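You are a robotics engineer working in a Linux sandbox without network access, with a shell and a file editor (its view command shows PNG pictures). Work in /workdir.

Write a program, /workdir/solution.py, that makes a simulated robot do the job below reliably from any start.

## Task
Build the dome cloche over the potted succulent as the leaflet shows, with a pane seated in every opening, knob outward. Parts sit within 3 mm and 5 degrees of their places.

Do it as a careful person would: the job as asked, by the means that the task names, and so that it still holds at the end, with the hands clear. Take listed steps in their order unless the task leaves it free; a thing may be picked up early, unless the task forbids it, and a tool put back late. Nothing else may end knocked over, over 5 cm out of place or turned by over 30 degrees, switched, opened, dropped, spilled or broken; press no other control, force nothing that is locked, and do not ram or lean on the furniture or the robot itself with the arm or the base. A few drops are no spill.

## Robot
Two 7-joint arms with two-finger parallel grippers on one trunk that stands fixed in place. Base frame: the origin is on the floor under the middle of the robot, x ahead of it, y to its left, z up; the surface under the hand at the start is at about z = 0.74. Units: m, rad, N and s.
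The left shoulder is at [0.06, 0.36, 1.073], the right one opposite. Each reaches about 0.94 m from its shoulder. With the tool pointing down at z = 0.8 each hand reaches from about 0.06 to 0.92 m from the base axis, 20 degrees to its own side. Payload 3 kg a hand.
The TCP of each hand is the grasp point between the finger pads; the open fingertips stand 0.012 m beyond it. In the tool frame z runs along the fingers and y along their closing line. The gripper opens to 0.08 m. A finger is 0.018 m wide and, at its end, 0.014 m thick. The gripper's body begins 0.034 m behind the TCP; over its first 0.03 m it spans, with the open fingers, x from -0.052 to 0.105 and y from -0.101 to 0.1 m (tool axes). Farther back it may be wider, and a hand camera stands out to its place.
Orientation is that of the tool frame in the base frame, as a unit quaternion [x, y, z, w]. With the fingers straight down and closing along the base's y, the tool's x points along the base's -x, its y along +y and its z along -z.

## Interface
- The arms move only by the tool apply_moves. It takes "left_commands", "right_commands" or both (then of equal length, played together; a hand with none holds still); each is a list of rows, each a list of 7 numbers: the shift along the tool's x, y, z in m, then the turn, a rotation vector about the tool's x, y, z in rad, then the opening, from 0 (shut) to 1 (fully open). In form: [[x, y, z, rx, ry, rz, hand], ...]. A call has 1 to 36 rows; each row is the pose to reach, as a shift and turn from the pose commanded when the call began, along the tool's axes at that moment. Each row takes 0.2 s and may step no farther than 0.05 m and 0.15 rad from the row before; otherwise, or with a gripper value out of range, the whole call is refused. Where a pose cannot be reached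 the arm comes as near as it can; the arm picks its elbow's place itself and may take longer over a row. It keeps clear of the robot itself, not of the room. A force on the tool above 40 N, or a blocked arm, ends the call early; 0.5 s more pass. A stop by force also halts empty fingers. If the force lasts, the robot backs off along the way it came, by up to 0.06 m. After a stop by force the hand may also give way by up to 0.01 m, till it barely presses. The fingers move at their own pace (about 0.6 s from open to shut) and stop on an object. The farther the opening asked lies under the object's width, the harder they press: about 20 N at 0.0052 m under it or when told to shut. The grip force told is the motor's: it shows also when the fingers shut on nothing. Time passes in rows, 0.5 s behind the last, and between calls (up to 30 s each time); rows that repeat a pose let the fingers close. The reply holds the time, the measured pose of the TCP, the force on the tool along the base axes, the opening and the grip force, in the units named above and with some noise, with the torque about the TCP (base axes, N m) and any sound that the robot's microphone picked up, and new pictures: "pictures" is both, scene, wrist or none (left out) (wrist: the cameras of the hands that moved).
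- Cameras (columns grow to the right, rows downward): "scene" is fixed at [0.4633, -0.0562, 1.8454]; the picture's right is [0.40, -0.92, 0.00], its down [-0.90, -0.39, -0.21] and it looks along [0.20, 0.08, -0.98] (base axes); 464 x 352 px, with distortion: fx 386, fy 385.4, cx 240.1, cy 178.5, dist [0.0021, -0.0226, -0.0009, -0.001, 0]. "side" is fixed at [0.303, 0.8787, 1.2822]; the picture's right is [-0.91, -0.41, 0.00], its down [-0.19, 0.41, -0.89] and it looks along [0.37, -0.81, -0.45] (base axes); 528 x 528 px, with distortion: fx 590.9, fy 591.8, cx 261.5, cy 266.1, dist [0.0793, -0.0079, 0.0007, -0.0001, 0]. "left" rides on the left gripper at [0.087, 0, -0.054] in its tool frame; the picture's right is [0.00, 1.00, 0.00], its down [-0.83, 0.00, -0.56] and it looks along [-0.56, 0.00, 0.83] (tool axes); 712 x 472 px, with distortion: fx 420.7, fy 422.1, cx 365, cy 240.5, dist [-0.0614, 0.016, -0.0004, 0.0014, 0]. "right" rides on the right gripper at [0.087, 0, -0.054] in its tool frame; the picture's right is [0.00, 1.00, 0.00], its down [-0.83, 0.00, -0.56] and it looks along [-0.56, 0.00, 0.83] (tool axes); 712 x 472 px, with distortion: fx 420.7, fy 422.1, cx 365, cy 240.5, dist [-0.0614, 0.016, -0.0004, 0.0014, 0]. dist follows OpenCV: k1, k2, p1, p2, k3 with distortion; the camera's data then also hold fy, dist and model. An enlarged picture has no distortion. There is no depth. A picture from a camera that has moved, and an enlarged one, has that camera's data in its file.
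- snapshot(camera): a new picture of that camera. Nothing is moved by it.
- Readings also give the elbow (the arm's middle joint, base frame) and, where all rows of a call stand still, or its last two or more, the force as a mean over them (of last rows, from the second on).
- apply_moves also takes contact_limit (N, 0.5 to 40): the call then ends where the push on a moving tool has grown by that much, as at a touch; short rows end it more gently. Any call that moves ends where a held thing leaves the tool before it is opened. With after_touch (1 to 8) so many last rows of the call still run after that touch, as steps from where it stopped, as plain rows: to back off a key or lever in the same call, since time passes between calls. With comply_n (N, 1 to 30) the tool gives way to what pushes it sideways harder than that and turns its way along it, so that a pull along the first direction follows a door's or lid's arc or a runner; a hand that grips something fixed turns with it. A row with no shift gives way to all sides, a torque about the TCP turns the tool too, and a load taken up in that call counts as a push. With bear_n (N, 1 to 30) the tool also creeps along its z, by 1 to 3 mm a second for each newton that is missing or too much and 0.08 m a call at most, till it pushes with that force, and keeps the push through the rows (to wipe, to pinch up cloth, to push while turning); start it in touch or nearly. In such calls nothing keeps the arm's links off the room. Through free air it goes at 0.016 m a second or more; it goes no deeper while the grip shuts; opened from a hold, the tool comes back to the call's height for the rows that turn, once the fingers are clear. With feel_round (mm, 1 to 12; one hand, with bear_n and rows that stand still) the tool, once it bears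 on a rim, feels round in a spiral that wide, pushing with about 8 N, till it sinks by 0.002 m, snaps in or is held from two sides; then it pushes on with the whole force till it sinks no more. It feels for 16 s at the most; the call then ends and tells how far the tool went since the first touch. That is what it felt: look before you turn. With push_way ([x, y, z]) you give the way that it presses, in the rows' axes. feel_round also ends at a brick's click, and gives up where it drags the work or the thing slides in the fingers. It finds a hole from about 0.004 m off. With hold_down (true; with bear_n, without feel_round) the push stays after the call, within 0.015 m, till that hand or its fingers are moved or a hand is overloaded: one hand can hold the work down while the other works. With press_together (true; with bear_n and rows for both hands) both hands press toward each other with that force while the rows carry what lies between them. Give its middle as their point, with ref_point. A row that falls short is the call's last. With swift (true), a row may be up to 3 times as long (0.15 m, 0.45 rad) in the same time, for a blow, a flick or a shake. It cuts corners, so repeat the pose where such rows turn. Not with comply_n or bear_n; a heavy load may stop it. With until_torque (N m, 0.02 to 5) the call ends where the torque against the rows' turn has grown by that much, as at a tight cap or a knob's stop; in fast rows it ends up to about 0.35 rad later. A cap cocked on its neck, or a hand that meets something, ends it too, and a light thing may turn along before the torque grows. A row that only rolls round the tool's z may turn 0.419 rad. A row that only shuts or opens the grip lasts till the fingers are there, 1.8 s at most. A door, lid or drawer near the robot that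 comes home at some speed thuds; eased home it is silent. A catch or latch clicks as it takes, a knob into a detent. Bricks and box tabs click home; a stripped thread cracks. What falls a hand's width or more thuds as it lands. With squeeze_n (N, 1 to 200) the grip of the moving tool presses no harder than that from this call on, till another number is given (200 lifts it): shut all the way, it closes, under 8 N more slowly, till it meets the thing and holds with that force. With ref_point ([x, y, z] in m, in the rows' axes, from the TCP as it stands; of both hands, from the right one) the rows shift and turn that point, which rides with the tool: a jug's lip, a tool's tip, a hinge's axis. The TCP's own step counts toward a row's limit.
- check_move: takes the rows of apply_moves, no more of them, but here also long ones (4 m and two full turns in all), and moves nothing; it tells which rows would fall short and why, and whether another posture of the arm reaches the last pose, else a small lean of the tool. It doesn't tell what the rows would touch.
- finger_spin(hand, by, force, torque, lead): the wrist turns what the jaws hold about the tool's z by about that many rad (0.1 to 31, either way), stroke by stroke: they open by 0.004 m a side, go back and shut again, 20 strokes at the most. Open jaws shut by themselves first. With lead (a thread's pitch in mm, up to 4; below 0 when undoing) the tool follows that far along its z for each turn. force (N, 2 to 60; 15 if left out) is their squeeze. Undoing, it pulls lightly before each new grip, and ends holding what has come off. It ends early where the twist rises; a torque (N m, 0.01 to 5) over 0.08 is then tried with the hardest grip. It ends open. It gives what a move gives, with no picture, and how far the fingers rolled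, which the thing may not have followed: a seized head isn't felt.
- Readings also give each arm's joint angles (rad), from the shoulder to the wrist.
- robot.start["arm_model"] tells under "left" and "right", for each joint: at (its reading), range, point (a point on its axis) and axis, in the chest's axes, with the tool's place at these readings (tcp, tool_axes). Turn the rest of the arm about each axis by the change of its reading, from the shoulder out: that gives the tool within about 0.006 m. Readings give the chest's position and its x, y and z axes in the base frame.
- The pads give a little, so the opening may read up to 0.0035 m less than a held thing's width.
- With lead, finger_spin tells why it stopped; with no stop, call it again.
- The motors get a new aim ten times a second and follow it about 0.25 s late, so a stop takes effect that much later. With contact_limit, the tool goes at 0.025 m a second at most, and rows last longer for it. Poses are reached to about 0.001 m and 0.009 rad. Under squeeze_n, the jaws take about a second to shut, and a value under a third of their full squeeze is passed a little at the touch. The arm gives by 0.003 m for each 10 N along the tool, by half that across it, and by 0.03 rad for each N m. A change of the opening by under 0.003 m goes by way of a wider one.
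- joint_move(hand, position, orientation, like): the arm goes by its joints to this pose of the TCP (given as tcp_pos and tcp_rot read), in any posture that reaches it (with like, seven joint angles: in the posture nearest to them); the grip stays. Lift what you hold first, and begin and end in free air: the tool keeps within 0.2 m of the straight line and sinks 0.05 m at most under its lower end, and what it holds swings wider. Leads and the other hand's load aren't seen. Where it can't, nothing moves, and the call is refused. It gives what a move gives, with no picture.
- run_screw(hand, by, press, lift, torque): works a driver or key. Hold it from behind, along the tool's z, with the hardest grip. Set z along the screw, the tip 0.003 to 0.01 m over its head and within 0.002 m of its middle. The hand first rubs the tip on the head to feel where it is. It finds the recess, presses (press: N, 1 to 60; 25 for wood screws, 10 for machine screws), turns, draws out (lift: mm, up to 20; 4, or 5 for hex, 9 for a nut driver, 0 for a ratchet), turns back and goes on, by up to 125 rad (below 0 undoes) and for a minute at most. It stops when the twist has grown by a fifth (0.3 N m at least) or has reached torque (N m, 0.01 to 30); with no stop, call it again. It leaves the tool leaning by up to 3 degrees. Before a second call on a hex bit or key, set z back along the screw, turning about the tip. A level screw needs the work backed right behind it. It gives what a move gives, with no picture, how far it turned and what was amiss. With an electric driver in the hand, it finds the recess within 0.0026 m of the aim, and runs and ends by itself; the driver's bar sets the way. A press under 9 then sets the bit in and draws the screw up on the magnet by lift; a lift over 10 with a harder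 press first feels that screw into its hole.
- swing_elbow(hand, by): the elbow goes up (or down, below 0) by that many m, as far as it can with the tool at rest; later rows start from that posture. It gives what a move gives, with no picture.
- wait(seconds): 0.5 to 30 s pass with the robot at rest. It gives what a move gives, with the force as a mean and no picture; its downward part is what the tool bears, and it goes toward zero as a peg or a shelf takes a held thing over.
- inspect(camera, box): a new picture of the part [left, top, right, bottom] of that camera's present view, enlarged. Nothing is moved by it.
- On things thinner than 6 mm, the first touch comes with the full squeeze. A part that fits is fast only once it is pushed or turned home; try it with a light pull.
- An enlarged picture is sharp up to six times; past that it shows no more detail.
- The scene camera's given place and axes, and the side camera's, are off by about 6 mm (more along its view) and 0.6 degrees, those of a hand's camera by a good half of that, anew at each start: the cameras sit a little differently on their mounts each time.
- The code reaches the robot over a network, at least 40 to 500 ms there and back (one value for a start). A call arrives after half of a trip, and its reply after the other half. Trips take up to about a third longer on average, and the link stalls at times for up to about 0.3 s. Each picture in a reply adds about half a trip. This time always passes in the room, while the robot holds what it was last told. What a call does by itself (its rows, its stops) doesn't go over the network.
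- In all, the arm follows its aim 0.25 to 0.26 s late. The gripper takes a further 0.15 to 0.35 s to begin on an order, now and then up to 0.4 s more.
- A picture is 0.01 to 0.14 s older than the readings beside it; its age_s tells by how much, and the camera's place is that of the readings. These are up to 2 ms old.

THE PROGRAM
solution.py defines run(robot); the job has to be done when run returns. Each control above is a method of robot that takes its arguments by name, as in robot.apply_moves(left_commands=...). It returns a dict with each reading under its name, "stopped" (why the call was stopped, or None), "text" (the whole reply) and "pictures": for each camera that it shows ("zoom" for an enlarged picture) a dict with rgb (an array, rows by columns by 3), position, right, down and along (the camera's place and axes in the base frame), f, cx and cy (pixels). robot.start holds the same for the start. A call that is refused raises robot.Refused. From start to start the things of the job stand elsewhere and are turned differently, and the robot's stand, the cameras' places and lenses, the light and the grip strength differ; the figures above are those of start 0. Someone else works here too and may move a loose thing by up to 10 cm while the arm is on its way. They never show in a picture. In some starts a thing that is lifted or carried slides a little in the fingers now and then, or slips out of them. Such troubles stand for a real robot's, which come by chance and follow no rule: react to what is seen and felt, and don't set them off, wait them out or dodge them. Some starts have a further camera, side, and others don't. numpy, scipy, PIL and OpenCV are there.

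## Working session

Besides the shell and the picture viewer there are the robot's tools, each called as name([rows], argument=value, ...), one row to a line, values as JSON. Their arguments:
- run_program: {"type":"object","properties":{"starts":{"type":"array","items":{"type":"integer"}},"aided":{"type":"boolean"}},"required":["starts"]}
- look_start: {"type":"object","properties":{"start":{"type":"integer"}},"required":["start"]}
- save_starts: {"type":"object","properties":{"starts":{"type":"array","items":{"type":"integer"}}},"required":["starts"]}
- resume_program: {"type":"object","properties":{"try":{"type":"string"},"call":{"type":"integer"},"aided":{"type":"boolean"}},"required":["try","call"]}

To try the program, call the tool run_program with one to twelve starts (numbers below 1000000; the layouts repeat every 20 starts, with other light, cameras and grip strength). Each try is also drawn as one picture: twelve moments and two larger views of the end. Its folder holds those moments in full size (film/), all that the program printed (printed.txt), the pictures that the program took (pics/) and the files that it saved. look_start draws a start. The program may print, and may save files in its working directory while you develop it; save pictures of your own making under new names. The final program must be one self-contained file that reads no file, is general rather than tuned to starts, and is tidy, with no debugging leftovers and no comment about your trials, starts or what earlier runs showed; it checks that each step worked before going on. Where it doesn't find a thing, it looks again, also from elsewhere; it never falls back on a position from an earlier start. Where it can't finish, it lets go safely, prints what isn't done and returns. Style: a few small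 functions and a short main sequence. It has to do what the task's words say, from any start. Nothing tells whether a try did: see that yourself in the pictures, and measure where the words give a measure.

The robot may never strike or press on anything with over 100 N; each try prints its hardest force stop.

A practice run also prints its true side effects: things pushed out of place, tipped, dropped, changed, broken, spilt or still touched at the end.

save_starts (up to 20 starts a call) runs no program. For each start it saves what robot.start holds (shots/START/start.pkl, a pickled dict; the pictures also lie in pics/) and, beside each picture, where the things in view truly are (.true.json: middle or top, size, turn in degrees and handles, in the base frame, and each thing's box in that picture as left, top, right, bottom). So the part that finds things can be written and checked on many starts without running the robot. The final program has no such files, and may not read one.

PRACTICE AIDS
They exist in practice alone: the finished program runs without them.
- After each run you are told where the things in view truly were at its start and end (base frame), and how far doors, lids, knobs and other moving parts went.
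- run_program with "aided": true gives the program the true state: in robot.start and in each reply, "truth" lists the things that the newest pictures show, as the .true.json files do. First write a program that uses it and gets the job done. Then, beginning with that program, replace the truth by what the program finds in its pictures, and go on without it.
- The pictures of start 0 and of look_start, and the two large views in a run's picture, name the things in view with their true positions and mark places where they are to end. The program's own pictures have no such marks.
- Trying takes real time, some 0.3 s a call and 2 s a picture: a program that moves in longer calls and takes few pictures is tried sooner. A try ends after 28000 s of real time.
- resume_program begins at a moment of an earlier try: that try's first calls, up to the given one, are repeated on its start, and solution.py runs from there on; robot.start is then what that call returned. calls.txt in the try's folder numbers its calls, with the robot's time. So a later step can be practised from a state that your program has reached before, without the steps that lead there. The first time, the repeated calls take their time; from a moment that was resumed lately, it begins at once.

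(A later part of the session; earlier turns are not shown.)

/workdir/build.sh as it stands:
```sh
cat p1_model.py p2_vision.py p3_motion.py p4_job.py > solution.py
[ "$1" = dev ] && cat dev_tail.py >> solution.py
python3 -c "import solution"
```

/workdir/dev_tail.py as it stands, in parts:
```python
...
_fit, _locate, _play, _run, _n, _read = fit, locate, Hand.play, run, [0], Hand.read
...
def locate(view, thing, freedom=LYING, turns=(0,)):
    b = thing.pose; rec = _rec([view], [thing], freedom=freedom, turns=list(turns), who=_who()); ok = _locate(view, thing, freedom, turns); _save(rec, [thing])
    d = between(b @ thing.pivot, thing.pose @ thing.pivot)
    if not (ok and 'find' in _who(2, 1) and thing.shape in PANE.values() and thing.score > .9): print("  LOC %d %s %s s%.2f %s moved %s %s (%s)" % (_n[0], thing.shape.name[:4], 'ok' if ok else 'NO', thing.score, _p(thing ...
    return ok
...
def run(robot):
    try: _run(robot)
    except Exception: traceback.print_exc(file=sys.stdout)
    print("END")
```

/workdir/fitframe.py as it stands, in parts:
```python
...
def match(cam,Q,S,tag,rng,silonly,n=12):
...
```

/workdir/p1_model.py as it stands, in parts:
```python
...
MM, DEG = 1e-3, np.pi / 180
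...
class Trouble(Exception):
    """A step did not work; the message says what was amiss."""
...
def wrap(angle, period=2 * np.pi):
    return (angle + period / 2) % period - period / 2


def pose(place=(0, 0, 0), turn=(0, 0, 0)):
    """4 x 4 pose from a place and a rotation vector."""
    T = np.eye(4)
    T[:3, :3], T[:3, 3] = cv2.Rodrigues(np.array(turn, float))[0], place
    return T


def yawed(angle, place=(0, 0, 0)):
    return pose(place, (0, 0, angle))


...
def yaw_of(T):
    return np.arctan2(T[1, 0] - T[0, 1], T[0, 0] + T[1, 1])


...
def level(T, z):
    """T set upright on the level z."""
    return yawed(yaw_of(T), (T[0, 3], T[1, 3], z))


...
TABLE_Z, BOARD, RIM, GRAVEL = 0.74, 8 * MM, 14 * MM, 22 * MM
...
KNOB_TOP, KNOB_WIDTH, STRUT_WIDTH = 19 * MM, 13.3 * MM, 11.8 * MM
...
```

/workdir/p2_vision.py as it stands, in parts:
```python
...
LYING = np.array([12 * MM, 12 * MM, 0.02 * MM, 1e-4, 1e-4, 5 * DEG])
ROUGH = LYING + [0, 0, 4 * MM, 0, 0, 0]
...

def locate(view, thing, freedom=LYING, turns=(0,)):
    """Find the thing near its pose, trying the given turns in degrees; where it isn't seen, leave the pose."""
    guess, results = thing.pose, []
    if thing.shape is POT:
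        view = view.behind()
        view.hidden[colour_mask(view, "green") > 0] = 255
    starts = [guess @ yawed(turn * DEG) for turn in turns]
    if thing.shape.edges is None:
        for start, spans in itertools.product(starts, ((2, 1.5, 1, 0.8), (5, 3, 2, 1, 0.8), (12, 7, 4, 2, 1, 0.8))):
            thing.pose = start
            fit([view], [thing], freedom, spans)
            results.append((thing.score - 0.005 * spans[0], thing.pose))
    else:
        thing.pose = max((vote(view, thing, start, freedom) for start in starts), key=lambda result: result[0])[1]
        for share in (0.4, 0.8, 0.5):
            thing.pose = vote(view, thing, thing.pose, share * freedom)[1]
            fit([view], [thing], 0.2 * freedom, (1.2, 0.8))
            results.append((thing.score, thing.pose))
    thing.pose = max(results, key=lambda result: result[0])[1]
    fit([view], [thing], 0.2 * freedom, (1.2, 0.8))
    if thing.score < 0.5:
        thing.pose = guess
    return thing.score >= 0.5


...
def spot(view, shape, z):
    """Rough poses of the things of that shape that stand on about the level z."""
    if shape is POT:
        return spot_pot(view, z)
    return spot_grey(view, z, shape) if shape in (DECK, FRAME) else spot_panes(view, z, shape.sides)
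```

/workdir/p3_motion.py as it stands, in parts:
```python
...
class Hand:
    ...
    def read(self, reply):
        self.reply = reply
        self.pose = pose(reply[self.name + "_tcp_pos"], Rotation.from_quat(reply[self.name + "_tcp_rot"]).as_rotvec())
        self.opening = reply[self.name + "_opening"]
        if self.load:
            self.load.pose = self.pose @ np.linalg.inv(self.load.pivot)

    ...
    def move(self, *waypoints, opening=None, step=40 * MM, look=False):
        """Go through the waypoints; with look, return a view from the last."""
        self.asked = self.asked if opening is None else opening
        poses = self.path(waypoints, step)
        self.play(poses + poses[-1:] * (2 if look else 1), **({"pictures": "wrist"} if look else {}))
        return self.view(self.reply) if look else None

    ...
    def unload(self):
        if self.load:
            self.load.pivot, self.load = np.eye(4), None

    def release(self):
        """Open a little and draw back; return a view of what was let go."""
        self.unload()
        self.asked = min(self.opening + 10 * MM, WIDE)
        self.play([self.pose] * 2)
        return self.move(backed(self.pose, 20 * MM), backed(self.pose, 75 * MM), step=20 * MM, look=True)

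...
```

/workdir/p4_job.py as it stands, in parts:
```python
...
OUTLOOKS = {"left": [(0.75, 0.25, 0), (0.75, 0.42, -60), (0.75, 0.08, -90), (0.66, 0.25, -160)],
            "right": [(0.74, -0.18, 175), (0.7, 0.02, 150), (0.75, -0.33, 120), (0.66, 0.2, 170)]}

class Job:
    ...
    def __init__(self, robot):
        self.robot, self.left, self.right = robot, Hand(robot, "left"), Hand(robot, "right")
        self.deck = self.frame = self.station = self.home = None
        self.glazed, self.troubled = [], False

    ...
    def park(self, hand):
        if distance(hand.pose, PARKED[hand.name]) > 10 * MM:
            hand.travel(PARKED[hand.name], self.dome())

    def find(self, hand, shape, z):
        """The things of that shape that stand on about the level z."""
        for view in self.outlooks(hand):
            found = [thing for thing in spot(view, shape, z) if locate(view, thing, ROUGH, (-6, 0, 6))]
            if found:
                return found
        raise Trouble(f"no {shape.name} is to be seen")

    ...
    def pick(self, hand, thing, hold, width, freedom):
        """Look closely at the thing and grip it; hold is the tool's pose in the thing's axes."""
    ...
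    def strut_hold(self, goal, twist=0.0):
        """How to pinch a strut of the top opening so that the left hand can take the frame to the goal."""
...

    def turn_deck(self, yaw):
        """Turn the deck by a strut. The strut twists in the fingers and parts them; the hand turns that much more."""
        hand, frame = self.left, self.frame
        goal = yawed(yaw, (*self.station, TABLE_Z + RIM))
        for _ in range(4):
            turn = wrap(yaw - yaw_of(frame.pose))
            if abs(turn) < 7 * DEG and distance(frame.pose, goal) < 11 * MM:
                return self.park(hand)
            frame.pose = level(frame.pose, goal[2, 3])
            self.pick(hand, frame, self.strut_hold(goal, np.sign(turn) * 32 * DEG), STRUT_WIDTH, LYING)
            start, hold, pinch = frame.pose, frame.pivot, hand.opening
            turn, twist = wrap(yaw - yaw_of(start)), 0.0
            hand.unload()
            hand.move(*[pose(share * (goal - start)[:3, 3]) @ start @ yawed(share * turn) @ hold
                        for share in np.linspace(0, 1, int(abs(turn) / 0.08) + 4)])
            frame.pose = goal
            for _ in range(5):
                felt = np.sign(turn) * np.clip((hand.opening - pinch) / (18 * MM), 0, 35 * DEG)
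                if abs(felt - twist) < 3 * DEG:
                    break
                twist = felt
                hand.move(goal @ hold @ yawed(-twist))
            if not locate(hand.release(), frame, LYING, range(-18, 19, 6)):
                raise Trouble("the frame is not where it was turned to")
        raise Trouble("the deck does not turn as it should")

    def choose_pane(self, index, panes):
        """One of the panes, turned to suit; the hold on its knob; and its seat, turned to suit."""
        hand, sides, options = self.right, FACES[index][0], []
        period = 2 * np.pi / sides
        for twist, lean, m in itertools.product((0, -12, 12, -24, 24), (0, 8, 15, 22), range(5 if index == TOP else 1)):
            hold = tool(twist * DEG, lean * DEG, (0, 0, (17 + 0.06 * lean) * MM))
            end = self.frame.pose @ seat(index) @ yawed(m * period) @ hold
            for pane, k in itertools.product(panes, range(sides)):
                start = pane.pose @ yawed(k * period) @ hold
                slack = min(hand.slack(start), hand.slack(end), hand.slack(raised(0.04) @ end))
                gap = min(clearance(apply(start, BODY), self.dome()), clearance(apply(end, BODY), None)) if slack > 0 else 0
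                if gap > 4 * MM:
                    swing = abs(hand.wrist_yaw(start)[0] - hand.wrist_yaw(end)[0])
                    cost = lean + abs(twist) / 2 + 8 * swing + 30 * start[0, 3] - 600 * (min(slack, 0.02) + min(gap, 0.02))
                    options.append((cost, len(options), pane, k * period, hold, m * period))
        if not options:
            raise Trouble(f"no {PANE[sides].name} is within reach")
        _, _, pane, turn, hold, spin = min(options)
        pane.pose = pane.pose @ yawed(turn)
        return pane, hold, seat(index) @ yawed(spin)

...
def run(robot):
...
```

View /workdir/runs/009_start0/film.png

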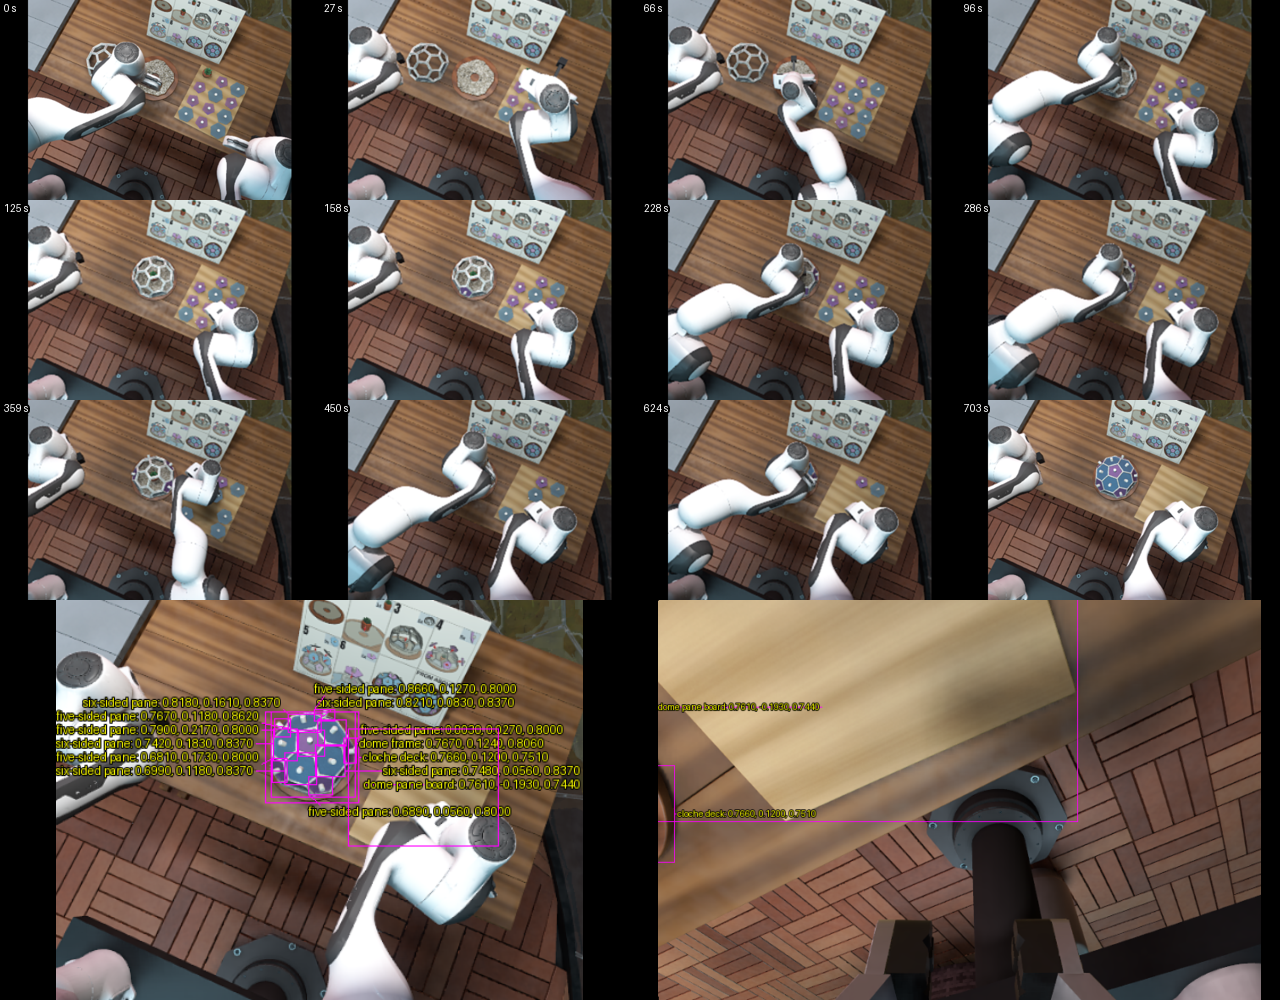

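```bash
cd /workdir && cat > stat.py <<'E'
"""stat.py run[.start] ...: troubles, slides, low scores"""
import sys,glob,re,numpy as np,collections
for a in sys.argv[1:]:
  for d in sorted(glob.glob('runs/%03d_start%s'%(int(a.split('.')[0]),(a.split('.')+['*'])[1])),key=lambda d:int(d.split('start')[1])):
    L=open(d+'/printed.txt').read().split('\n'); t='0'; out=[]; sc=collections.defaultdict(list); presses=0; errs=[]
    for i,l in enumerate(L):
        m=re.match(r't(\d+) ',l)
        if m:
            t=m[1]; presses+=' press<insert' in l
            if 'left the tool' in l or 'out of reach' in l or ('stopped' in l and 'TOUCH' not in l): out.append('  '+l[:60]+' ... '+l.split('] ')[-1][:150])
        if l.startswith(('Trouble','Not done','Traceback')) or 'Error' in l: out.append('  t%s %s'%(t,l))
        m=re.match(r'  LOC (\d+) (\S+) +(ok|NO) s(\S+) .* moved \[(.*?)\] \[(.*?)\] \((.*)\)',l)
        if m:
            mv,ro=(np.array(m[k].split(),float) for k in (5,6))
            if m[3]=='ok': sc[m[2]+':'+m[7].split('<')[0]].append(float(m[4]))
            elif not m[7].startswith('find<'): out.append('  t%s NO %s %s s%s %s'%(t,m[1],m[2],m[4],m[7]))
            if m[7].startswith('measure') and (np.linalg.norm(mv)>2.5 or np.linalg.norm(ro)>3): out.append('  t%s slid? %s %s %s %s'%(t,m[1],m[2],mv,ro))
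    print(d[5:],'t',t,'BUILT' if 'The cloche is built.' in L else 'FAILED','presses',presses,'| min:',' '.join('%s %.2f'%(k,min(v)) for k,v in sc.items() if min(v)<.68)); print('\n'.join(out[:int(__import__('os').environ.get('N',14))]))
E
mv stat.py runstat.py; python3 runstat.py 9; grep -n "ERR" runs/009_start0/printed.txt | awk 'NR>3' | cut -d: -f2 | paste - - | cut -c1-150; sed -n 20,45p runs/009_start1/printed.txt | cut -c1-200; ls -la --time-style=full-iso runs/009_start*/printed.txt runs/009_start*/fit001.pkl runs/009_start*/film.png| awk '{print $7,$9}'
```

```text
009_start0 t 703 BUILT presses 15 | min: fram:find 0.59 fram:measure 0.60 six-:find 0.53
  t257 slid? 54 five [ 0.7 -0.1  0.7] [-0.1 -0.2  5.8]
  t314 slid? 65 five [0.3 1.2 0.3] [-0.1 -0.7  4.3]
  t369 slid? 75 five [0.6 0.2 0.1] [ 0.1 -0.5  4.6]
  t605 slid? 133 six- [-0.4  0.8  5.3] [-0.3 -3.2  1.9]
  t690 slid? 150 five [-2.3  0.7  6.1] [-3.2 -0.2  6.8]
009_start1 t 256 FAILED presses 3 | min: pot:find 0.64 fram:find 0.59 fram:find_dome 0.57
  t45 NO 10 pot s0.00 pick<place_pot
  t45 Trouble: the pot is not where it was
  t134 NO 26 fram s0.43 turn_deck<glaze
  t134 Trouble: the frame is not where it was turned to
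  t141 NO 27 fram s0.39 find_dome<attempt
  t141 NO 28 fram s0.40 find_dome<attempt
  t141 NO 29 fram s0.27 find_dome<attempt
  t154 NO 31 fram s0.44 pick<turn_deck
  t154 Trouble: the frame is not where it was
  t160 NO 32 fram s0.40 find_dome<attempt
  t160 NO 33 fram s0.40 find_dome<attempt
  t160 NO 34 fram s0.28 find_dome<attempt
  t175 NO 36 fram s0.42 pane_in<glaze
  t175 Trouble: the frame is not where it was
009_start2 t 170 FAILED presses 0 | min: pot:find 0.61
  t51 r move<insert<place_pot n11 [811.8  15.6 808.3] y-163.6  ... stopped in row 9 (right hand): the held thing left the tool
  t51 Trouble: the pot slipped out of the fingers
  t76 r move<travel<look n16 [ 647.2  189.5 1068.8] y168.6 t30 ... right hand out of reach, approached as far as the arm can: row 14 (row 14: the arm would meet the other arm; short by 0.015 m and 0.017 rad)
  t76 Trouble: the right arm fell short
  t99 r move<travel<look n16 [ 645.5  192.1 1067.4] y169.0 t29 ... right hand out of reach, approached as far as the arm can: row 14 (row 14: the arm would meet the other arm; short by 0.011 m and 0.017 rad)
  t99 Trouble: the right arm fell short
  t122 r move<travel<look n16 [ 644.3  193.9 1070.3] y169.2 t2 ... right hand out of reach, approached as far as the arm can: row 14 (row 14: the arm would meet the other arm; short by 0.011 m and 0.017 rad)
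  t122 Trouble: the right arm fell short
  t144 r move<travel<look n16 [ 644.5  193.9 1067.5] y169.1 t2 ... right hand out of reach, approached as far as the arm can: row 14 (row 14: the arm would meet the other arm; short by 0.009 m and 0.017 rad)
  t144 Trouble: the right arm fell short
  t167 r move<travel<look n16 [ 643.1  195.6 1068.4] y169.3 t3 ... right hand out of reach, approached as far as the arm can: row 14 (row 14: the arm would meet the other arm; short by 0.007 m and 0.017 rad)
  t167 Trouble: the right arm fell short
  t167 Not done: place pot; 11 openings have no pane.
009_start3 t 231 FAILED presses 2 | min: fram:find 0.57 fram:find_dome 0.52
  t103 NO 22 fram s0.44 turn_deck<glaze
  t103 Trouble: the frame is not where it was turned to
  t110 NO 23 fram s0.36 find_dome<attempt
  t110 NO 24 fram s0.38 find_dome<attempt
  t110 NO 25 fram s0.28 find_dome<attempt
  t124 NO 27 fram s0.46 pane_in<glaze
  t124 Trouble: the frame is not where it was
  t134 NO 28 fram s0.39 find_dome<attempt
  t134 NO 29 fram s0.40 find_dome<attempt
  t134 NO 30 fram s0.23 find_dome<attempt
  t149 NO 32 fram s0.46 pane_in<glaze
  t149 Trouble: the frame is not where it was
  t159 NO 33 fram s0.39 find_dome<attempt
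  t159 NO 34 fram s0.39 find_dome<attempt
  ERR [-0.7  1.  24.5] [-0.  -0.  -0.1]	  ERR [ 0.4 -0.2  0.6] [-0.8  0.6 -0.4]
  ERR [-0.4 -0.2 23.9] [ 0.2 -0.1 -0.4]	  ERR [ 1.1  0.1 -0.1] [0.1 0.4 0.1]
  ERR [-0.7  0.3 23.6] [ 0.  -0.1 -5.7]	  ERR [0.6 0.3 0.6] [-0.3 -0.1  0.1]
  ERR [-0.4  1.5 24.6] [ 0.  -0.8 -4.3]	  ERR [ 0.4 -0.   0.5] [-0.8  0.6 -0.4]
  ERR [ 0.6  1.3 24.6] [ 0.4 -0.8 -4.6]	  ERR [ 1.1  0.4 -0.1] [0.1 0.3 0.1]
  ERR [-0.1  0.7 25.6] [-0.1 -0.5 -0. ]	  ERR [-0.6 -0.5  2.2] [-0.2  0.1  0.2]
  ERR [ 0.4  0.3 25.8] [ 0.1 -0.2 -0. ]	  ERR [ 0.3 -0.2  0.7] [-0.1  0.4  0.3]
  ERR [-0.7 -1.1 25.7] [-0.1 -0.6  0.5]	  ERR [0.1 0.2 1. ] [-0.2  0.4 -0.1]
  ERR [-0.8  1.3 25.6] [-0.1 -0.4  0.2]	  ERR [-0.2 -0.3  1.9] [-0.2 -0.2 -0. ]
  ERR [ 0.2  0.2 25.2] [ 0.5  0.3 -0.1]	  ERR [-0.2 -0.3  0.9] [-0.1  1.4 -0.1]
  ERR [ 0.7  0.8 20.2] [ 0.5 -3.2 -2.2]	  ERR [0.2 0.4 0.5] [-0.   0.1  0.1]
  ERR [-0.4 -0.4 24.8] [ 0.   0.2 -0.6]	  ERR [-0.5 -0.3  0.9] [-0.   1.2  0. ]
  ERR [-1.3  1.2 19. ] [ 0.2  0.2 -7.5]	  ERR [ 0.2 -0.1  0.8] [-0.3 -0.2  0.2]
t47 r release<clear_hands<attempt n2 [ 832.8 -110.2  838.7] y-165.2 t35.1 e[ 0.1  0.1 -0. ] op74.8/0 F[-0.1  0.   0.1] M0.02 q[ 0.   1.   0.3  1.4 -0.8  0.2 -2.5] 
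t49 r move<release<clear_hands n6 [ 791.8 -120.9  899.1] y-165.2 t35.1 e[ 0.  -0.   1.2] op74.8/0 F[-0.2  1.   0.5] M0.02 q[ 0.   0.7  0.3  1.7 -0.8  0.2 -2.5] 
t52 r move<travel<park n12 [ 620.8 -240.5  949.4] y149.9 t0.0 e[0.9 0.  0.6] op74.8/0 F[0.5 0.2 0.1] M0.02 q[-0.2  0.3  0.5  2.1 -0.1  0.8 -2.3] 
t55 l move<travel<look n11 [ 708.8  249.  1064.2] y-0.2 t19.9 e[ 0.5 -1.   2.8] op79.9/0 F[-0.5 -0.3  0.7] M0.03 q[0.1 0.6 0.  1.1 0.  1.7 0.2] 
  LOC 11 deck ok s0.99 [794.4 110.8 740.8] y19.7 t0.0 moved [0.6 0.6 0.8] [-0.   0.   1.7] (find<find_deck)
t58 l move<travel<look n9 [775.9 126.9 901.3] y-39.9 t10.1 e[-1.3  0.5 -1.8] op79.9/0 F[-0.6  0.4  0.2] M0.01 q[ 0.3  1.   0.1  0.9 -0.2  1.4 -0.3] 
  LOC 12 deck ok s1.00 [795.1 110.3 740. ] y19.7 t0.0 moved [ 0.5 -0.7  0. ] [-0. -0.  0.] (find_deck<attempt)
t61 l move<travel<park n10 [619.6 419.7 948.5] y-44.9 t0.5 e[ 0.1 -0.5  1.5] op79.9/0 F[ 0.2 -0.7 -0.6] M0.04 q[-0.2  0.2  0.1  2.1 -0.   0.8 -0.9] 
t63 r move<travel<look n9 [ 748.9 -181.3 1071.2] y174.9 t25.1 e[-1.   0.5 -3. ] op74.8/0 F[ 0.8 -0.4  0.8] M0.02 q[-0.1  0.3  0.5  1.8 -0.5  0.7 -2.5] 
  LOC 13 pot ok s0.85 [ 857.1 -127.3  747.1] y-6.0 t0.0 moved [ 0.6  0.9 -0.9] [ 0. -0. -6.] (find<place_pot)
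t66 r move<travel<pick n9 [ 815.  -140.   839.1] y-164.9 t34.9 e[-1.1  1.4 -0.2] op64.7/0 F[0.2 0.7 0.6] M0.04 q[ 0.   0.9  0.3  1.5 -0.9  0.1 -2.5] 
  LOC 14 pot ok s1.00 [ 856.8 -127.4  746.9] y-0.0 t0.0 moved [-0.3 -0.1 -0.3] [ 0.  0. -0.] (pick<place_pot)
t68 r move<pick<place_pot n6 [ 857.8 -126.4  779.8] y-164.9 t34.9 e[ 1.5 -0.8  0. ] op64.7/0 F[0.  0.2 0.6] M0.03 q[ 0.   1.2  0.3  1.2 -0.8  0.2 -2.6] 
t70 r grip<pick<place_pot n2 [ 857.7 -126.3  779.7] y-164.9 t34.9 e[-0.1 -0.1  0. ] op46.1/30 F[1.3 0.8 0.1] M0.00 q[ 0.   1.2  0.3  1.2 -0.8  0.2 -2.6] 
t71 r move<place_pot<attempt n3 [ 858.  -127.   806.2] y-164.9 t34.9 e[-0.8  0.8  1.3] op46.1/30 F[-0.3 -0.4 -0.7] M0.03 q[ 0.   1.1  0.3  1.2 -0.8  0.2 -2.6] 
t74 r move<insert<place_pot n12 [800.5  57.4 807.4] y-160.3 t35.1 e[ 0.1 -0.6  0.5] op46.1/29 F[ 0.4  0.1 -0.9] M0.06 q[ 0.3  1.2  0.3  1.1 -0.8  0.3 -2.4] 
  LOC 15 pot ok s1.00 [798.8  56.9 775.3] y4.7 t0.3 moved [-0.9 -1.  -0.1] [ 0. -0. -0.] (measure<insert)
  LOC 16 deck ok s1.00 [794.8 110.  739.6] y19.5 t0.0 moved [-0.4 -0.2 -0.4] [-0.   0.  -0.2] (measure<insert)
  ERR [ -0.2 -53.2  21.6] [ 0.2 -0.2  0.2]
t75 r move<settle<insert n4 [795.1 110.  800.7] y-160.3 t34.9 e[-1.4 -0.  -0.9] op46.1/30 F[-0.6 -0.8 -0.4] M0.03 q[ 0.4  1.3  0.3  0.9 -0.8  0.5 -2.5] 
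t76 r move<settle<insert n2 [797.1 111.3 800.8] y-160.2 t34.9 e[ 0.6 -0.6  0.3] op46.1/30 F[ 0.4  0.3 -1.2] M0.03 q[ 0.4  1.3  0.3  0.8 -0.8  0.5 -2.5] 
t77 r move<settle<insert n2 [796.1 111.  800.2] y-160.8 t34.8 e[-0.6 -0.6  0.2] op46.1/30 F[-0.1 -0.4 -0.3] M0.06 q[ 0.4  1.3  0.3  0.9 -0.8  0.5 -2.5] 
t80 r press<insert<place_pot n14 [797.9 110.  790.9] y-160.3 t34.8 e[ 4.6  0.9 -4.9] op46.1/29 F[-1.3  0.1 -0.2] M0.02 q[ 0.4  1.4  0.3  0.8 -0.8  0.5 -2.5] stopped in row 12 (right hand): TOUCH
t82 r move<insert<place_pot n3 [797.6 109.7 800.9] y-160.3 t34.8 e[0.6 1.1 0.2] op46.1/30 F[ 0.  -0.1 -0.2] M0.04 q[ 0.4  1.3  0.3  0.8 -0.8  0.5 -2.5] 
t83 r move<insert<place_pot n5 [800.3  55.4 809.3] y-160.7 t35.0 e[ 0.3  0.1 -1.7] op46.1/29 F[ 0.9  0.3 -0.7] M0.05 q[ 0.3  1.2  0.3  1.1 -0.8  0.3 -2.4] 
  LOC 17 pot ok s1.00 [798.9  55.  777.4] y4.2 t0.3 moved [ 0.4 -0.1  0. ] [ 0. -0.  0.] (measure<insert)
00:00:00.000000000 runs/009_start0/film.png
16:28:03.883614790 runs/009_start0/fit001.pkl
16:43:08.893918869 runs/009_start0/printed.txt
00:00:00.000000000 runs/009_start1/film.png
16:28:04.267545162 runs/009_start1/fit001.pkl
16:33:06.557557727 runs/009_start1/printed.txt
00:00:00.000000000 runs/009_start2/film.png
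16:28:03.956004976 runs/009_start2/fit001.pkl
16:31:18.836198121 runs/009_start2/printed.txt
00:00:00.000000000 runs/009_start3/film.png
16:28:02.901082610 runs/009_start3/fit001.pkl
16:32:29.116134587 runs/009_start3/printed.txt
```

```bash
cd /workdir && ls runs/009_start2/pics | head -40; ls runs/009_start2/film; cat montage.py | head -5
```

```text
000_left.json
000_left.png
000_right.json
000_right.png
000_scene.json
000_scene.png
000_side.json
000_side.png
001_left.json
001_left.png
002_left.json
002_left.png
003_left.json
003_left.png
005_left.json
005_left.png
006_left.json
006_left.png
010_right.json
010_right.png
012_right.json
012_right.png
014_right.json
014_right.png
015_right.json
015_right.png
017_right.json
017_right.png
018_right.json
018_right.png
020_right.json
020_right.png
025_right.json
025_right.png
027_right.json
027_right.png
030_left.json
030_left.png
032_left.json
032_left.png
00_0s.png
01_13s.png
02_30s.png
03_42s.png
04_54s.png
05_73s.png
06_85s.png
07_102s.png
08_116s.png
09_131s.png
10_156s.png
11_170s.png
import sys,cv2,numpy as np
def montage(files,cols,out,scale=1.0,label=True):
    ims=[]
    for f in files:
        im=cv2.imread(f) if isinstance(f,str) else f
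```

```bash
cd /workdir && cd runs/009_start2/pics && python3 ../../../montage.py /workdir/v/a.png 2 1 025_right.png 027_right.png 030_left.png $(ls *_right.png | awk -F_ '$1>32' | head -3); ls *_right.png | awk -F_ '$1>32' | head -3; sed -n 18,30p ../calls.txt | cut -c1-200; cat 025_right.json | head -40
```

```text
035_right.png
036_right.png
037_right.png
18 52.6 s apply_moves
19 54.4 s apply_moves
20 57.1 s apply_moves
21 59.9 s apply_moves
22 62.9 s apply_moves
23 65.5 s apply_moves
24 67.9 s apply_moves
25 69.9 s apply_moves
26 72.8 s apply_moves
27 76.2 s apply_moves
28 79.5 s apply_moves
29 82.3 s apply_moves
30 85.3 s apply_moves
{"position": [0.8572, 0.0294, 0.8987], "right": [0.2804, -0.9599, -0.0009], "down": [-0.9575, -0.2797, 0.0697], "along": [-0.0672, -0.0187, -0.9976], "f": 420.7, "cx": 365.0, "cy": 240.5, "fy": 422.1, "dist": [-0.0614, 0.016, -0.0004, 0.0014, 0], "model": "radial", "age_s": 0.091}
```

View /workdir/v/a.png

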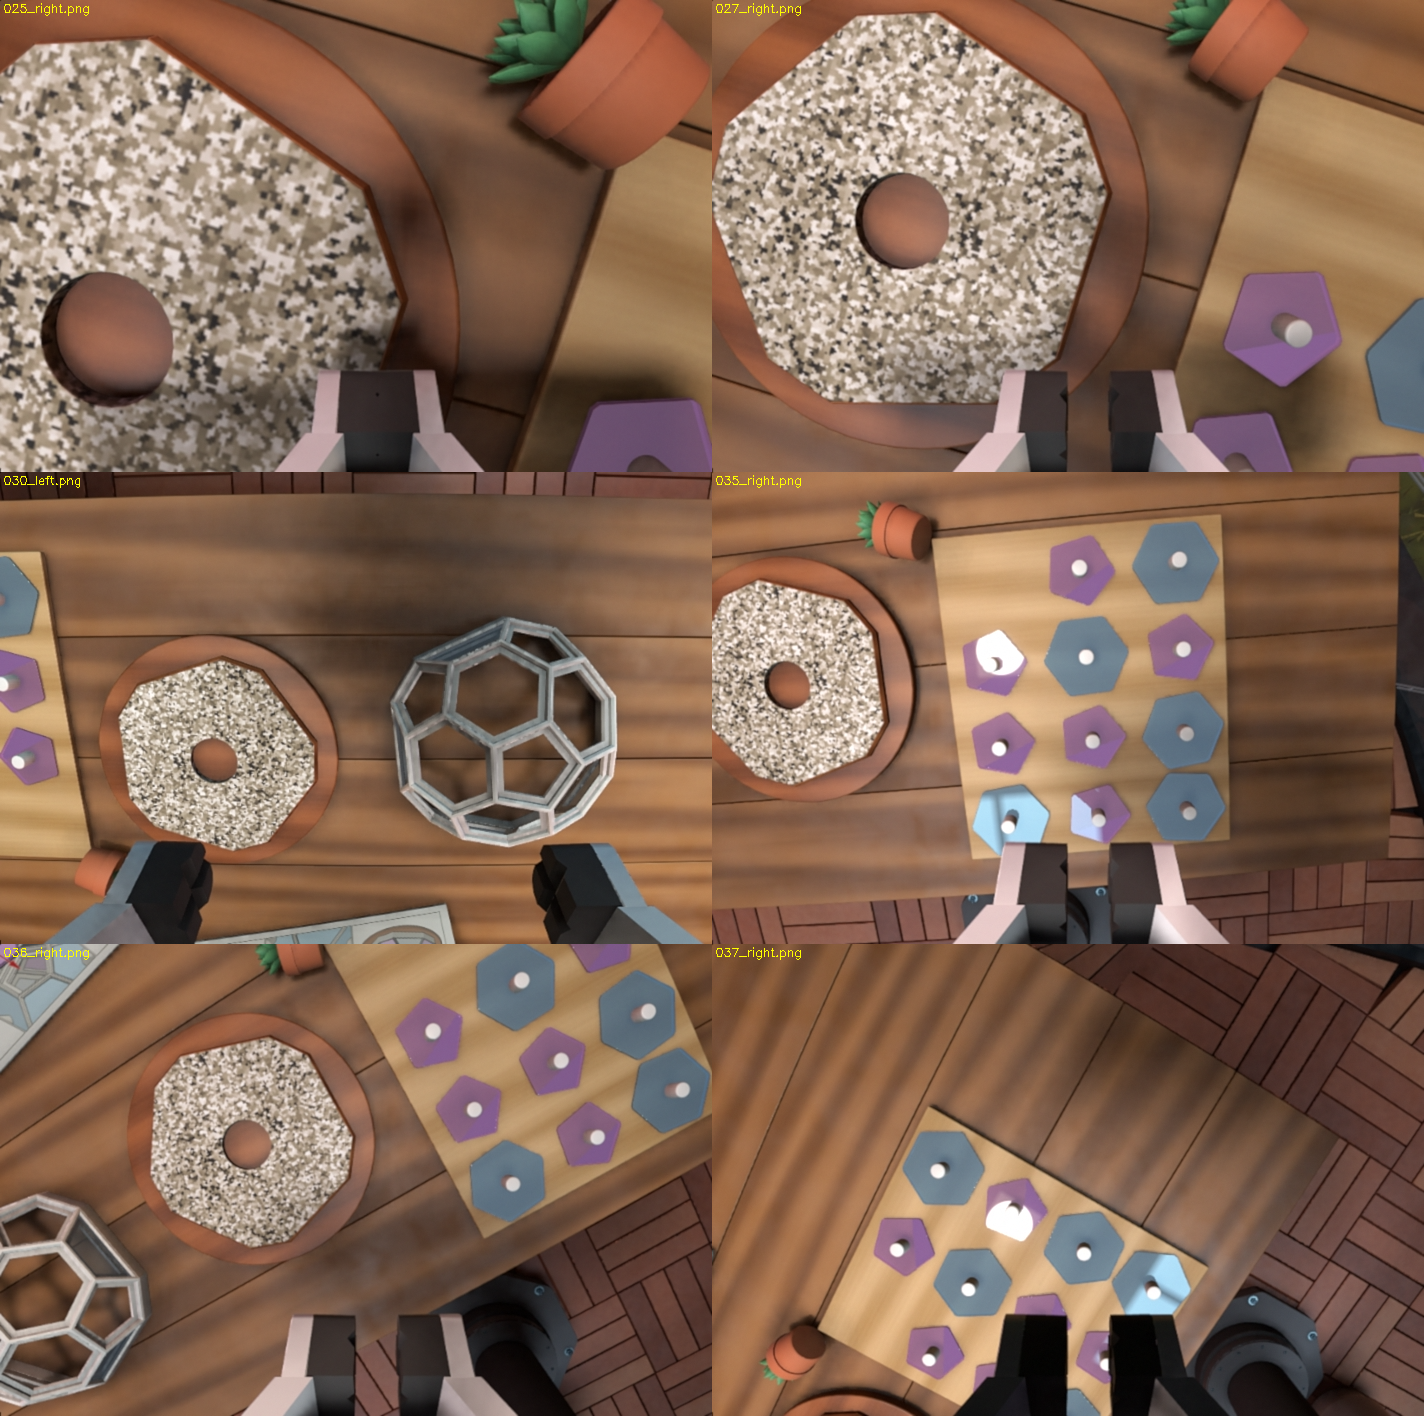

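```bash
cd /workdir && python3 - <<'E'
s=open('p4_job.py').read()
old=s[s.index("    def turn_deck("):s.index("    def choose_pane")]
new='''    def turn_deck(self, yaw):
        """Turn the deck by a strut and ease it toward its station; a plain pull would tip the frame off.
        The strut twists in the fingers and parts them, and the hand turns that much farther."""
        hand, frame = self.left, self.frame
        for _ in range(4):
            turn = wrap(yaw - yaw_of(frame.pose))
            if abs(turn) < 7 * DEG:
                return self.park(hand)
            frame.pose = level(frame.pose, TABLE_Z + RIM)
            hold = self.strut_hold(frame.pose @ yawed(turn), np.sign(turn) * 32 * DEG)
            self.pick(hand, frame, hold, STRUT_WIDTH, LYING)
            way = np.r_[self.station - frame.pose[:2, 3], 0]
            way *= min(1, 9 * MM * abs(turn) / np.linalg.norm(way))
            arc = [pose(share * way) @ frame.pose @ yawed(share * turn)
                   for share in np.linspace(0, 1, int(abs(turn) / 0.08) + 4)]
            hold, pinch, twist = frame.pivot, hand.opening, min(self.twist, abs(turn))
            hand.unload()
            for part in [arc[:len(arc) // 2], arc[len(arc) // 2:]] + 4 * [arc[-1:]]:
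                hand.move(*[T @ hold @ yawed(-np.sign(turn) * twist) for T in part])
                frame.pose, self.twist = part[-1], np.clip((hand.opening - pinch) / (18 * MM), 0, 35 * DEG)
                if frame.pose is arc[-1] and self.twist < twist + 3 * DEG:
                    break
                twist = self.twist
            if not locate(hand.release(), frame, LYING, range(-18, 19, 6)):
                raise Trouble("the frame is not where it was turned to")
        raise Trouble("the deck does not turn as it should")

'''
s=s.replace(old,new).replace("self.glazed, self.troubled = [], False","self.glazed, self.troubled, self.twist = [], False, 15 * DEG")
s=s.replace("(0.75, -0.33, 120), (0.66, 0.2, 170)]","(0.75, -0.33, 120), (0.64, 0.06, 190)]")
s=s.replace('''            found = [thing for thing in spot(view, shape, z) if locate(view, thing, ROUGH, (-6, 0, 6))]
            if found:
                return found
''','''            found = [thing for thing in spot(view, shape, z) if locate(view, thing, ROUGH, (-6, 0, 6), 0.4)]
            if found:
                return [thing for thing in found if thing.score > 0.8 * max(other.score for other in found)]
''')
open('p4_job.py','w').write(s)
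s=open('p2_vision.py').read()
s=s.replace("def locate(view, thing, freedom=LYING, turns=(0,)):","def locate(view, thing, freedom=LYING, turns=(0,), least=0.5):")
s=s.replace('''    if thing.score < 0.5:
        thing.pose = guess
    return thing.score >= 0.5''','''    if thing.score < least:
        thing.pose = guess
    return thing.score >= least''')
open('p2_vision.py','w').write(s)
s=open('dev_tail.py').read()
s=s.replace("def locate(view, thing, freedom=LYING, turns=(0,)):","def locate(view, thing, freedom=LYING, turns=(0,), least=0.5):").replace("_locate(view, thing, freedom, turns)","_locate(view, thing, freedom, turns, least)")
s=s.replace('''    print("END")''','''    print("END" + " ." * 1500)''')
open('dev_tail.py','w').write(s)
E
sh build.sh dev; du -sh runs/009_start0; df -h /workdir | tail -1
```

```text
69M	runs/009_start0
/dev/vda        252G  1.9G   80G   3% /
```

run_program(starts=[1,2,3,4,5,6,7,8,9,10,11,12], aided=true)

```text
start 1: the program ran to its end; ended at 627 s after 297 calls; force stops 0; side effects: none; picture: runs/010_start1/film.png
truly, at the start (base frame, m): cloche deck middle [0.794, 0.11, 0.751], turned -88.0 degrees; dome frame middle [0.716, 0.401, 0.792], turned -89.0 degrees; potted succulent middle [0.871, -0.101, 0.776], turned 89.0 degrees; five-sided pane middle [0.711, -0.19, 0.757], turned 89.0 degrees; six-sided pane middle [0.634, -0.097, 0.757], turned 126.0 degrees; six-sided pane middle [0.631, -0.275, 0.757], turned 113.0 degrees; six-sided pane middle [0.791, -0.188, 0.757], turned 122.0 degrees; six-sided pane middle [0.868, -0.279, 0.757], turned 119.0 degrees; six-sided pane middle [0.71, -0.276, 0.757], turned 126.0 degrees; five-sided pane middle [0.632, -0.189, 0.757], turned 83.0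 degrees; five-sided pane middle [0.713, -0.101, 0.757], turned 92.0 degrees; five-sided pane middle [0.792, -0.102, 0.757], turned 89.0 degrees; five-sided pane middle [0.79, -0.28, 0.757], turned 96.0 degrees; five-sided pane middle [0.869, -0.192, 0.757], turned 83.0 degrees; dome pane board middle [0.751, -0.188, 0.744], turned -91.0 degrees
truly, at the end (base frame, m): cloche deck middle [0.765, 0.123, 0.751], turned -89.0 degrees; dome frame middle [0.765, 0.127, 0.806], turned -90.0 degrees; potted succulent middle [0.765, 0.123, 0.782], turned 92.0 degrees; five-sided pane middle [0.762, 0.223, 0.8], turned 9.0 degrees; six-sided pane middle [0.829, 0.103, 0.837], turned -83.0 degrees; six-sided pane middle [0.766, 0.057, 0.837], turned -155.0 degrees; six-sided pane middle [0.726, 0.177, 0.837], turned 61.0 degrees; six-sided pane middle [0.702, 0.102, 0.837], turned 133.0 degrees; six-sided pane middle [0.804, 0.178, 0.837], turned -11.0 degrees; five-sided pane middle [0.669, 0.151, 0.8], turned 81.0 degrees; five-sided pane middle [0.827, 0.045, 0.8], turned -135.0 degrees; five-sided pane middle [0.71, 0.04, 0.8], turned 153.0 degrees; five-sided pane middle [0.859, 0.158, 0.8], turned -63.0 degrees; five-sided pane middle [0.768, 0.122, 0.862], turned 127.0 degrees; dome pane board middle [0.751, -0.188, 0.744], turned -91.0 degrees
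. . . . . . . . . . . . . . . . . . . . . . . . . . . . . . . . . . . . . . . . . . . . . . . . . . . . . . . . . . . . . . . . . . . . . . . . . . . . . . . . . . . . . . . . . . . . . . . . . . . . . . . . . . . . . . . . . . . . . . . . . . . . . . . . . . . . . . . . . . . . . . . . . . . . . . . . . . . . . . . . . . . . . . . . . . . . . . . . . . . . . . . . . . . . . . . . . . . . . . . . . . . . . . . . . . . . . . . . . . . . . . . . . . . . . . . . . . . . . . . . . . . . . . . . . . . . . . . . . . . . . . . . . . . . . . . . . . . . . . . . . . . . . . . . . . . . . . . . . . . . . . . . . . . . . . . . . . . . . . . . . . . . . . . . . . . . . . . . . . . . . . . . . . . . . . . . . . . . . . . . . . . . . . . . . . . . . . . . . . . . . . . . . . . . . . . . . . . . . . . . . . . . . . . . . . . . . . . . . . . . . . . . . . . . . . . . . . . . . . . . . . . . . . . . . . . . . . . . . . . . . . . . . . . . . . . . . . . . . . . . . . . . . . . . . . . . . . . . . . . . . . . . . . . . . . . . . . . . . . . . . . . . . . . . . . . . . . . . . . . . . . . . . . . . . . . . . . . . . . . . . . . . . . . . . . . . . . . . . . . . . . . . . . . . . . . . . . . . . . . . . . . . . . . . . . . . . . . . . . . . . . . . . . . . . . . . . . . . . . . . . . . . . . . . . . . . . . . . . . . . . . . . . . . . . . . . . . . . . . . . . . . . . . . . . . . . . . . . . . . . . . . . . . . . . . . . . . . . . . . . . . . . . . . . . . . . . . . . . . . . . . . . . . . . . . . . . . . . . . . . . . . . . . . . . . . . . . . . . . . . . . . . . . . . . . . . . . . . . . . . . . . . . . . . . . . . . . . . . . . . . . . . . . . . . . . . . . . . . . . . . . . . . . . . . . . . . . . . . . . . . . . . . . . . . . . . . . . . . . . . . . . . . . . . . . . . . . . . . . . . .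 . . . . . . . . . . . . . . . . . . . . . . . . . . . . . . . . . . . . . . . . . . . . . . . . . . . . . . . . . . . . . . . . . . . . . . . . . . . . . . . . . . . . . . . . . . . . . . . . . . . . . . . . . . . . . . . . . . . . . . . . . . . . . . . . . . . . . . . . . . . . . . . . . . . . . . . . . . . . . . . . . . . . . . . . . . . . . . . . . . . . . . . . . . . . . . . . . . . . . . . . . . . . . . . . . . . . . . . . . . . . . . . . . . . . . . . . . . . . . . . . . . . . . . . . . . . . . . . . . . . . . . . . . . . . . . . . . . . . . . . . . . . . . . . . . . . . . . . . . . . . . . . . . . . . . . . . . . . . . . . . . . . . . . . . . . . . . . . . . . . . . . . . . . . . .

start 2: the program ran to its end; ended at 465 s after 205 calls; force stops 0; side effects: none; picture: runs/010_start2/film.png
truly, at the start (base frame, m): cloche deck middle [0.794, 0.099, 0.751], turned -91.0 degrees; dome frame middle [0.769, 0.382, 0.792], turned -83.0 degrees; potted succulent middle [0.875, -0.1, 0.776], turned 90.0 degrees; five-sided pane middle [0.716, -0.191, 0.757], turned 90.0 degrees; six-sided pane middle [0.638, -0.099, 0.757], turned 127.0 degrees; six-sided pane middle [0.636, -0.277, 0.757], turned 114.0 degrees; six-sided pane middle [0.795, -0.189, 0.757], turned 123.0 degrees; six-sided pane middle [0.873, -0.278, 0.757], turned 120.0 degrees; six-sided pane middle [0.715, -0.277, 0.757], turned 127.0 degrees; five-sided pane middle [0.637, -0.191, 0.757], turned 84.0 degrees; five-sided pane middle [0.717, -0.102, 0.757], turned 93.0 degrees; five-sided pane middle [0.795, -0.103, 0.757], turned 90.0 degrees; five-sided pane middle [0.795, -0.28, 0.757], turned 97.0 degrees; five-sided pane middle [0.874, -0.192, 0.757], turned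 84.0 degrees; dome pane board middle [0.755, -0.189, 0.744], turned -90.0 degrees
truly, at the end (base frame, m): cloche deck middle [0.766, 0.127, 0.751], turned -145.0 degrees; dome frame middle [0.769, 0.129, 0.806], turned -144.0 degrees; potted succulent middle [0.766, 0.127, 0.782], turned 41.0 degrees; five-sided pane middle [0.846, 0.188, 0.8], turned -46.0 degrees; six-sided pane middle [0.638, -0.099, 0.757], turned 127.0 degrees; six-sided pane middle [0.636, -0.277, 0.757], turned 114.0 degrees; six-sided pane middle [0.795, -0.189, 0.757], turned 123.0 degrees; six-sided pane middle [0.873, -0.278, 0.757], turned 120.0 degrees; six-sided pane middle [0.715, -0.277, 0.757], turned 127.0 degrees; five-sided pane middle [0.733, 0.221, 0.8], turned 26.0 degrees; five-sided pane middle [0.738, 0.031, 0.8], turned 170.0 degrees; five-sided pane middle [0.872, -0.09, 0.757], turned 99.0 degrees; five-sided pane middle [0.849, 0.07, 0.8], turned -118.0 degrees; five-sided pane middle [0.874, -0.192, 0.757], turned 84.0 degrees; dome pane board middle [0.755, -0.189, 0.744], turned -90.0 degrees
. . . . . . . . . . . . . . . . . . . . . . . . . . . . . . . . . . . . . . . . . . . . . . . . . . . . . . . . . . . . . . . . . . . . . . . . . . . . . . . . . . . . . . . . . . . . . . . . . . . . . . . . . . . . . . . . . . . . . . . . . . . . . . . . . . . . . . . . . . . . . . . . . . . . . . . . . . . . . . . . . . . . . . . . . . . . . . . . . . . . . . . . . . . . . . . . . . . . . . . . . . . . . . . . . . . . . . . . . . . . . . . . . . . . . . . . . . . . . . . . . . . . . . . . . . . . . . . . . . . . . . . . . . . . . . . . . . . . . . . . . . . . . . . . . . . . . . . . . . . . . . . . . . . . . . . . . . . . . . . . . . . . . . . . . . . . . . . . . . . .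 . . . . . . . . . . . . . . . . . . . . . . . . . . . . . . . . . . . . . . . . . . . . . . . . . . . . . . . . . . . . . . . . . . . . . . . . . . . . . . . . . . . . . . . . . . . . . . . . . . . . . . . . . . . . . . . . . . . . . . . . . . . . . . . . . . . . . . . . . . . . . . . . . . . . . . . . . . . . . . . . . . . . . . . . . . . . . . . . . . . . . . . . . . . . . . . . . . . . . . . . . . . . . . . . . . . . . . . . . . . . . . . . . . . . . . . . . . . . . . . . . . . . . . . . . . . . . . . . . . . . . . . . . . . . . . . . . . . . . . . . . . . . . . . . . . . . . . . . . . . . . . . . . . . . . . . . . . . . . . . . . . . . . . . . . . . . . . . . . . . . . . . . . . . . . . . . . . . . . . . . . . . . . . . . . . . . . . . . . . . . . . . . . . . . . . . . . . . . . . . . . . . . . . . . . . . . . . . . . . . . . . . . . . . . . . . . . . . . . . . . . . . . . . . . . . . . . . . . . . . . . . . . . . . . . . . . . . . . . . . . . . . . . . . . . . . . . . . . . . . . . . . . . . . . . . . . . . . . . . . . . . . . . . . . . . . . . . . . . . . . . . . . . . . . . . . . . . . . . . . . . . . . . . . . . . . . . . . . . . . . . . . . . . . . . . . . . . . . . . . . . . . . . . . . . . . . . . . . . . . . . . . . . . . . . . . . . . . . . . . . . . . . . . . . . . . . . . . . . . . . . . . . . . . . . . . . . . . . . . . . . . . . . . . . . . . . . . . . . . . . . . . . . . . . . . . . . . . . . . . . . . . . . . . . . . . . . . . . . . . . . . . . . . . . . . . . . . . . . . . . . . . . . . . . . . . . . . . . . . . . . . . . . . . . . . . . . . . . . . . . . . . . . . . . . . . . . . . . . . . . . . . . . . . . . . . . . . . . . . . . . . . . . . . . . . . . . . . . . . . . . . . . . . . . . . . . . . . . . . . . . . . . . . . . . . . . . . . . . . . .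 . . . . . . . . . .

start 3: the program ran to its end; ended at 593 s after 269 calls; force stops 0; side effects: none; picture: runs/010_start3/film.png
truly, at the start (base frame, m): cloche deck middle [0.796, 0.109, 0.751], turned -96.0 degrees; dome frame middle [0.747, 0.402, 0.792], turned -90.0 degrees; potted succulent middle [0.874, -0.106, 0.776], turned 90.0 degrees; five-sided pane middle [0.716, -0.197, 0.757], turned 90.0 degrees; six-sided pane middle [0.637, -0.106, 0.757], turned 127.0 degrees; six-sided pane middle [0.637, -0.284, 0.757], turned 114.0 degrees; six-sided pane middle [0.795, -0.195, 0.757], turned 123.0 degrees; six-sided pane middle [0.874, -0.284, 0.757], turned 120.0 degrees; six-sided pane middle [0.716, -0.284, 0.757], turned 127.0 degrees; five-sided pane middle [0.636, -0.197, 0.757], turned 84.0 degrees; five-sided pane middle [0.716, -0.108, 0.757], turned 93.0 degrees; five-sided pane middle [0.795, -0.108, 0.757], turned 90.0 degrees; five-sided pane middle [0.795, -0.286, 0.757], turned 97.0 degrees; five-sided pane middle [0.873, -0.197, 0.757], turned 84.0 degrees; dome pane board middle [0.755, -0.195, 0.744], turned -90.0 degrees
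truly, at the end (base frame, m): cloche deck middle [0.766, 0.127, 0.751], turned -93.0 degrees; dome frame middle [0.767, 0.13, 0.806], turned -95.0 degrees; potted succulent middle [0.766, 0.127, 0.782], turned 88.0 degrees; five-sided pane middle [0.863, 0.153, 0.8], turned -68.0 degrees; six-sided pane middle [0.701, 0.112, 0.837], turned 128.0 degrees; six-sided pane middle [0.761, 0.06, 0.837], turned -160.0 degrees; six-sided pane middle [0.81, 0.178, 0.837], turned -16.0 degrees; six-sided pane middle [0.731, 0.184, 0.837], turned 56.0 degrees; six-sided pane middle [0.828, 0.101, 0.837], turned -88.0 degrees; five-sided pane middle [0.673, 0.163, 0.8], turned 76.0 degrees; five-sided pane middle [0.771, 0.227, 0.8], turned 4.0 degrees; five-sided pane middle [0.703, 0.049, 0.8], turned 148.0 degrees; five-sided pane middle [0.82, 0.042, 0.8], turned -140.0 degrees; five-sided pane middle [0.768, 0.125, 0.862], turned 121.0 degrees; dome pane board middle [0.755, -0.195, 0.744], turned -90.0 degrees
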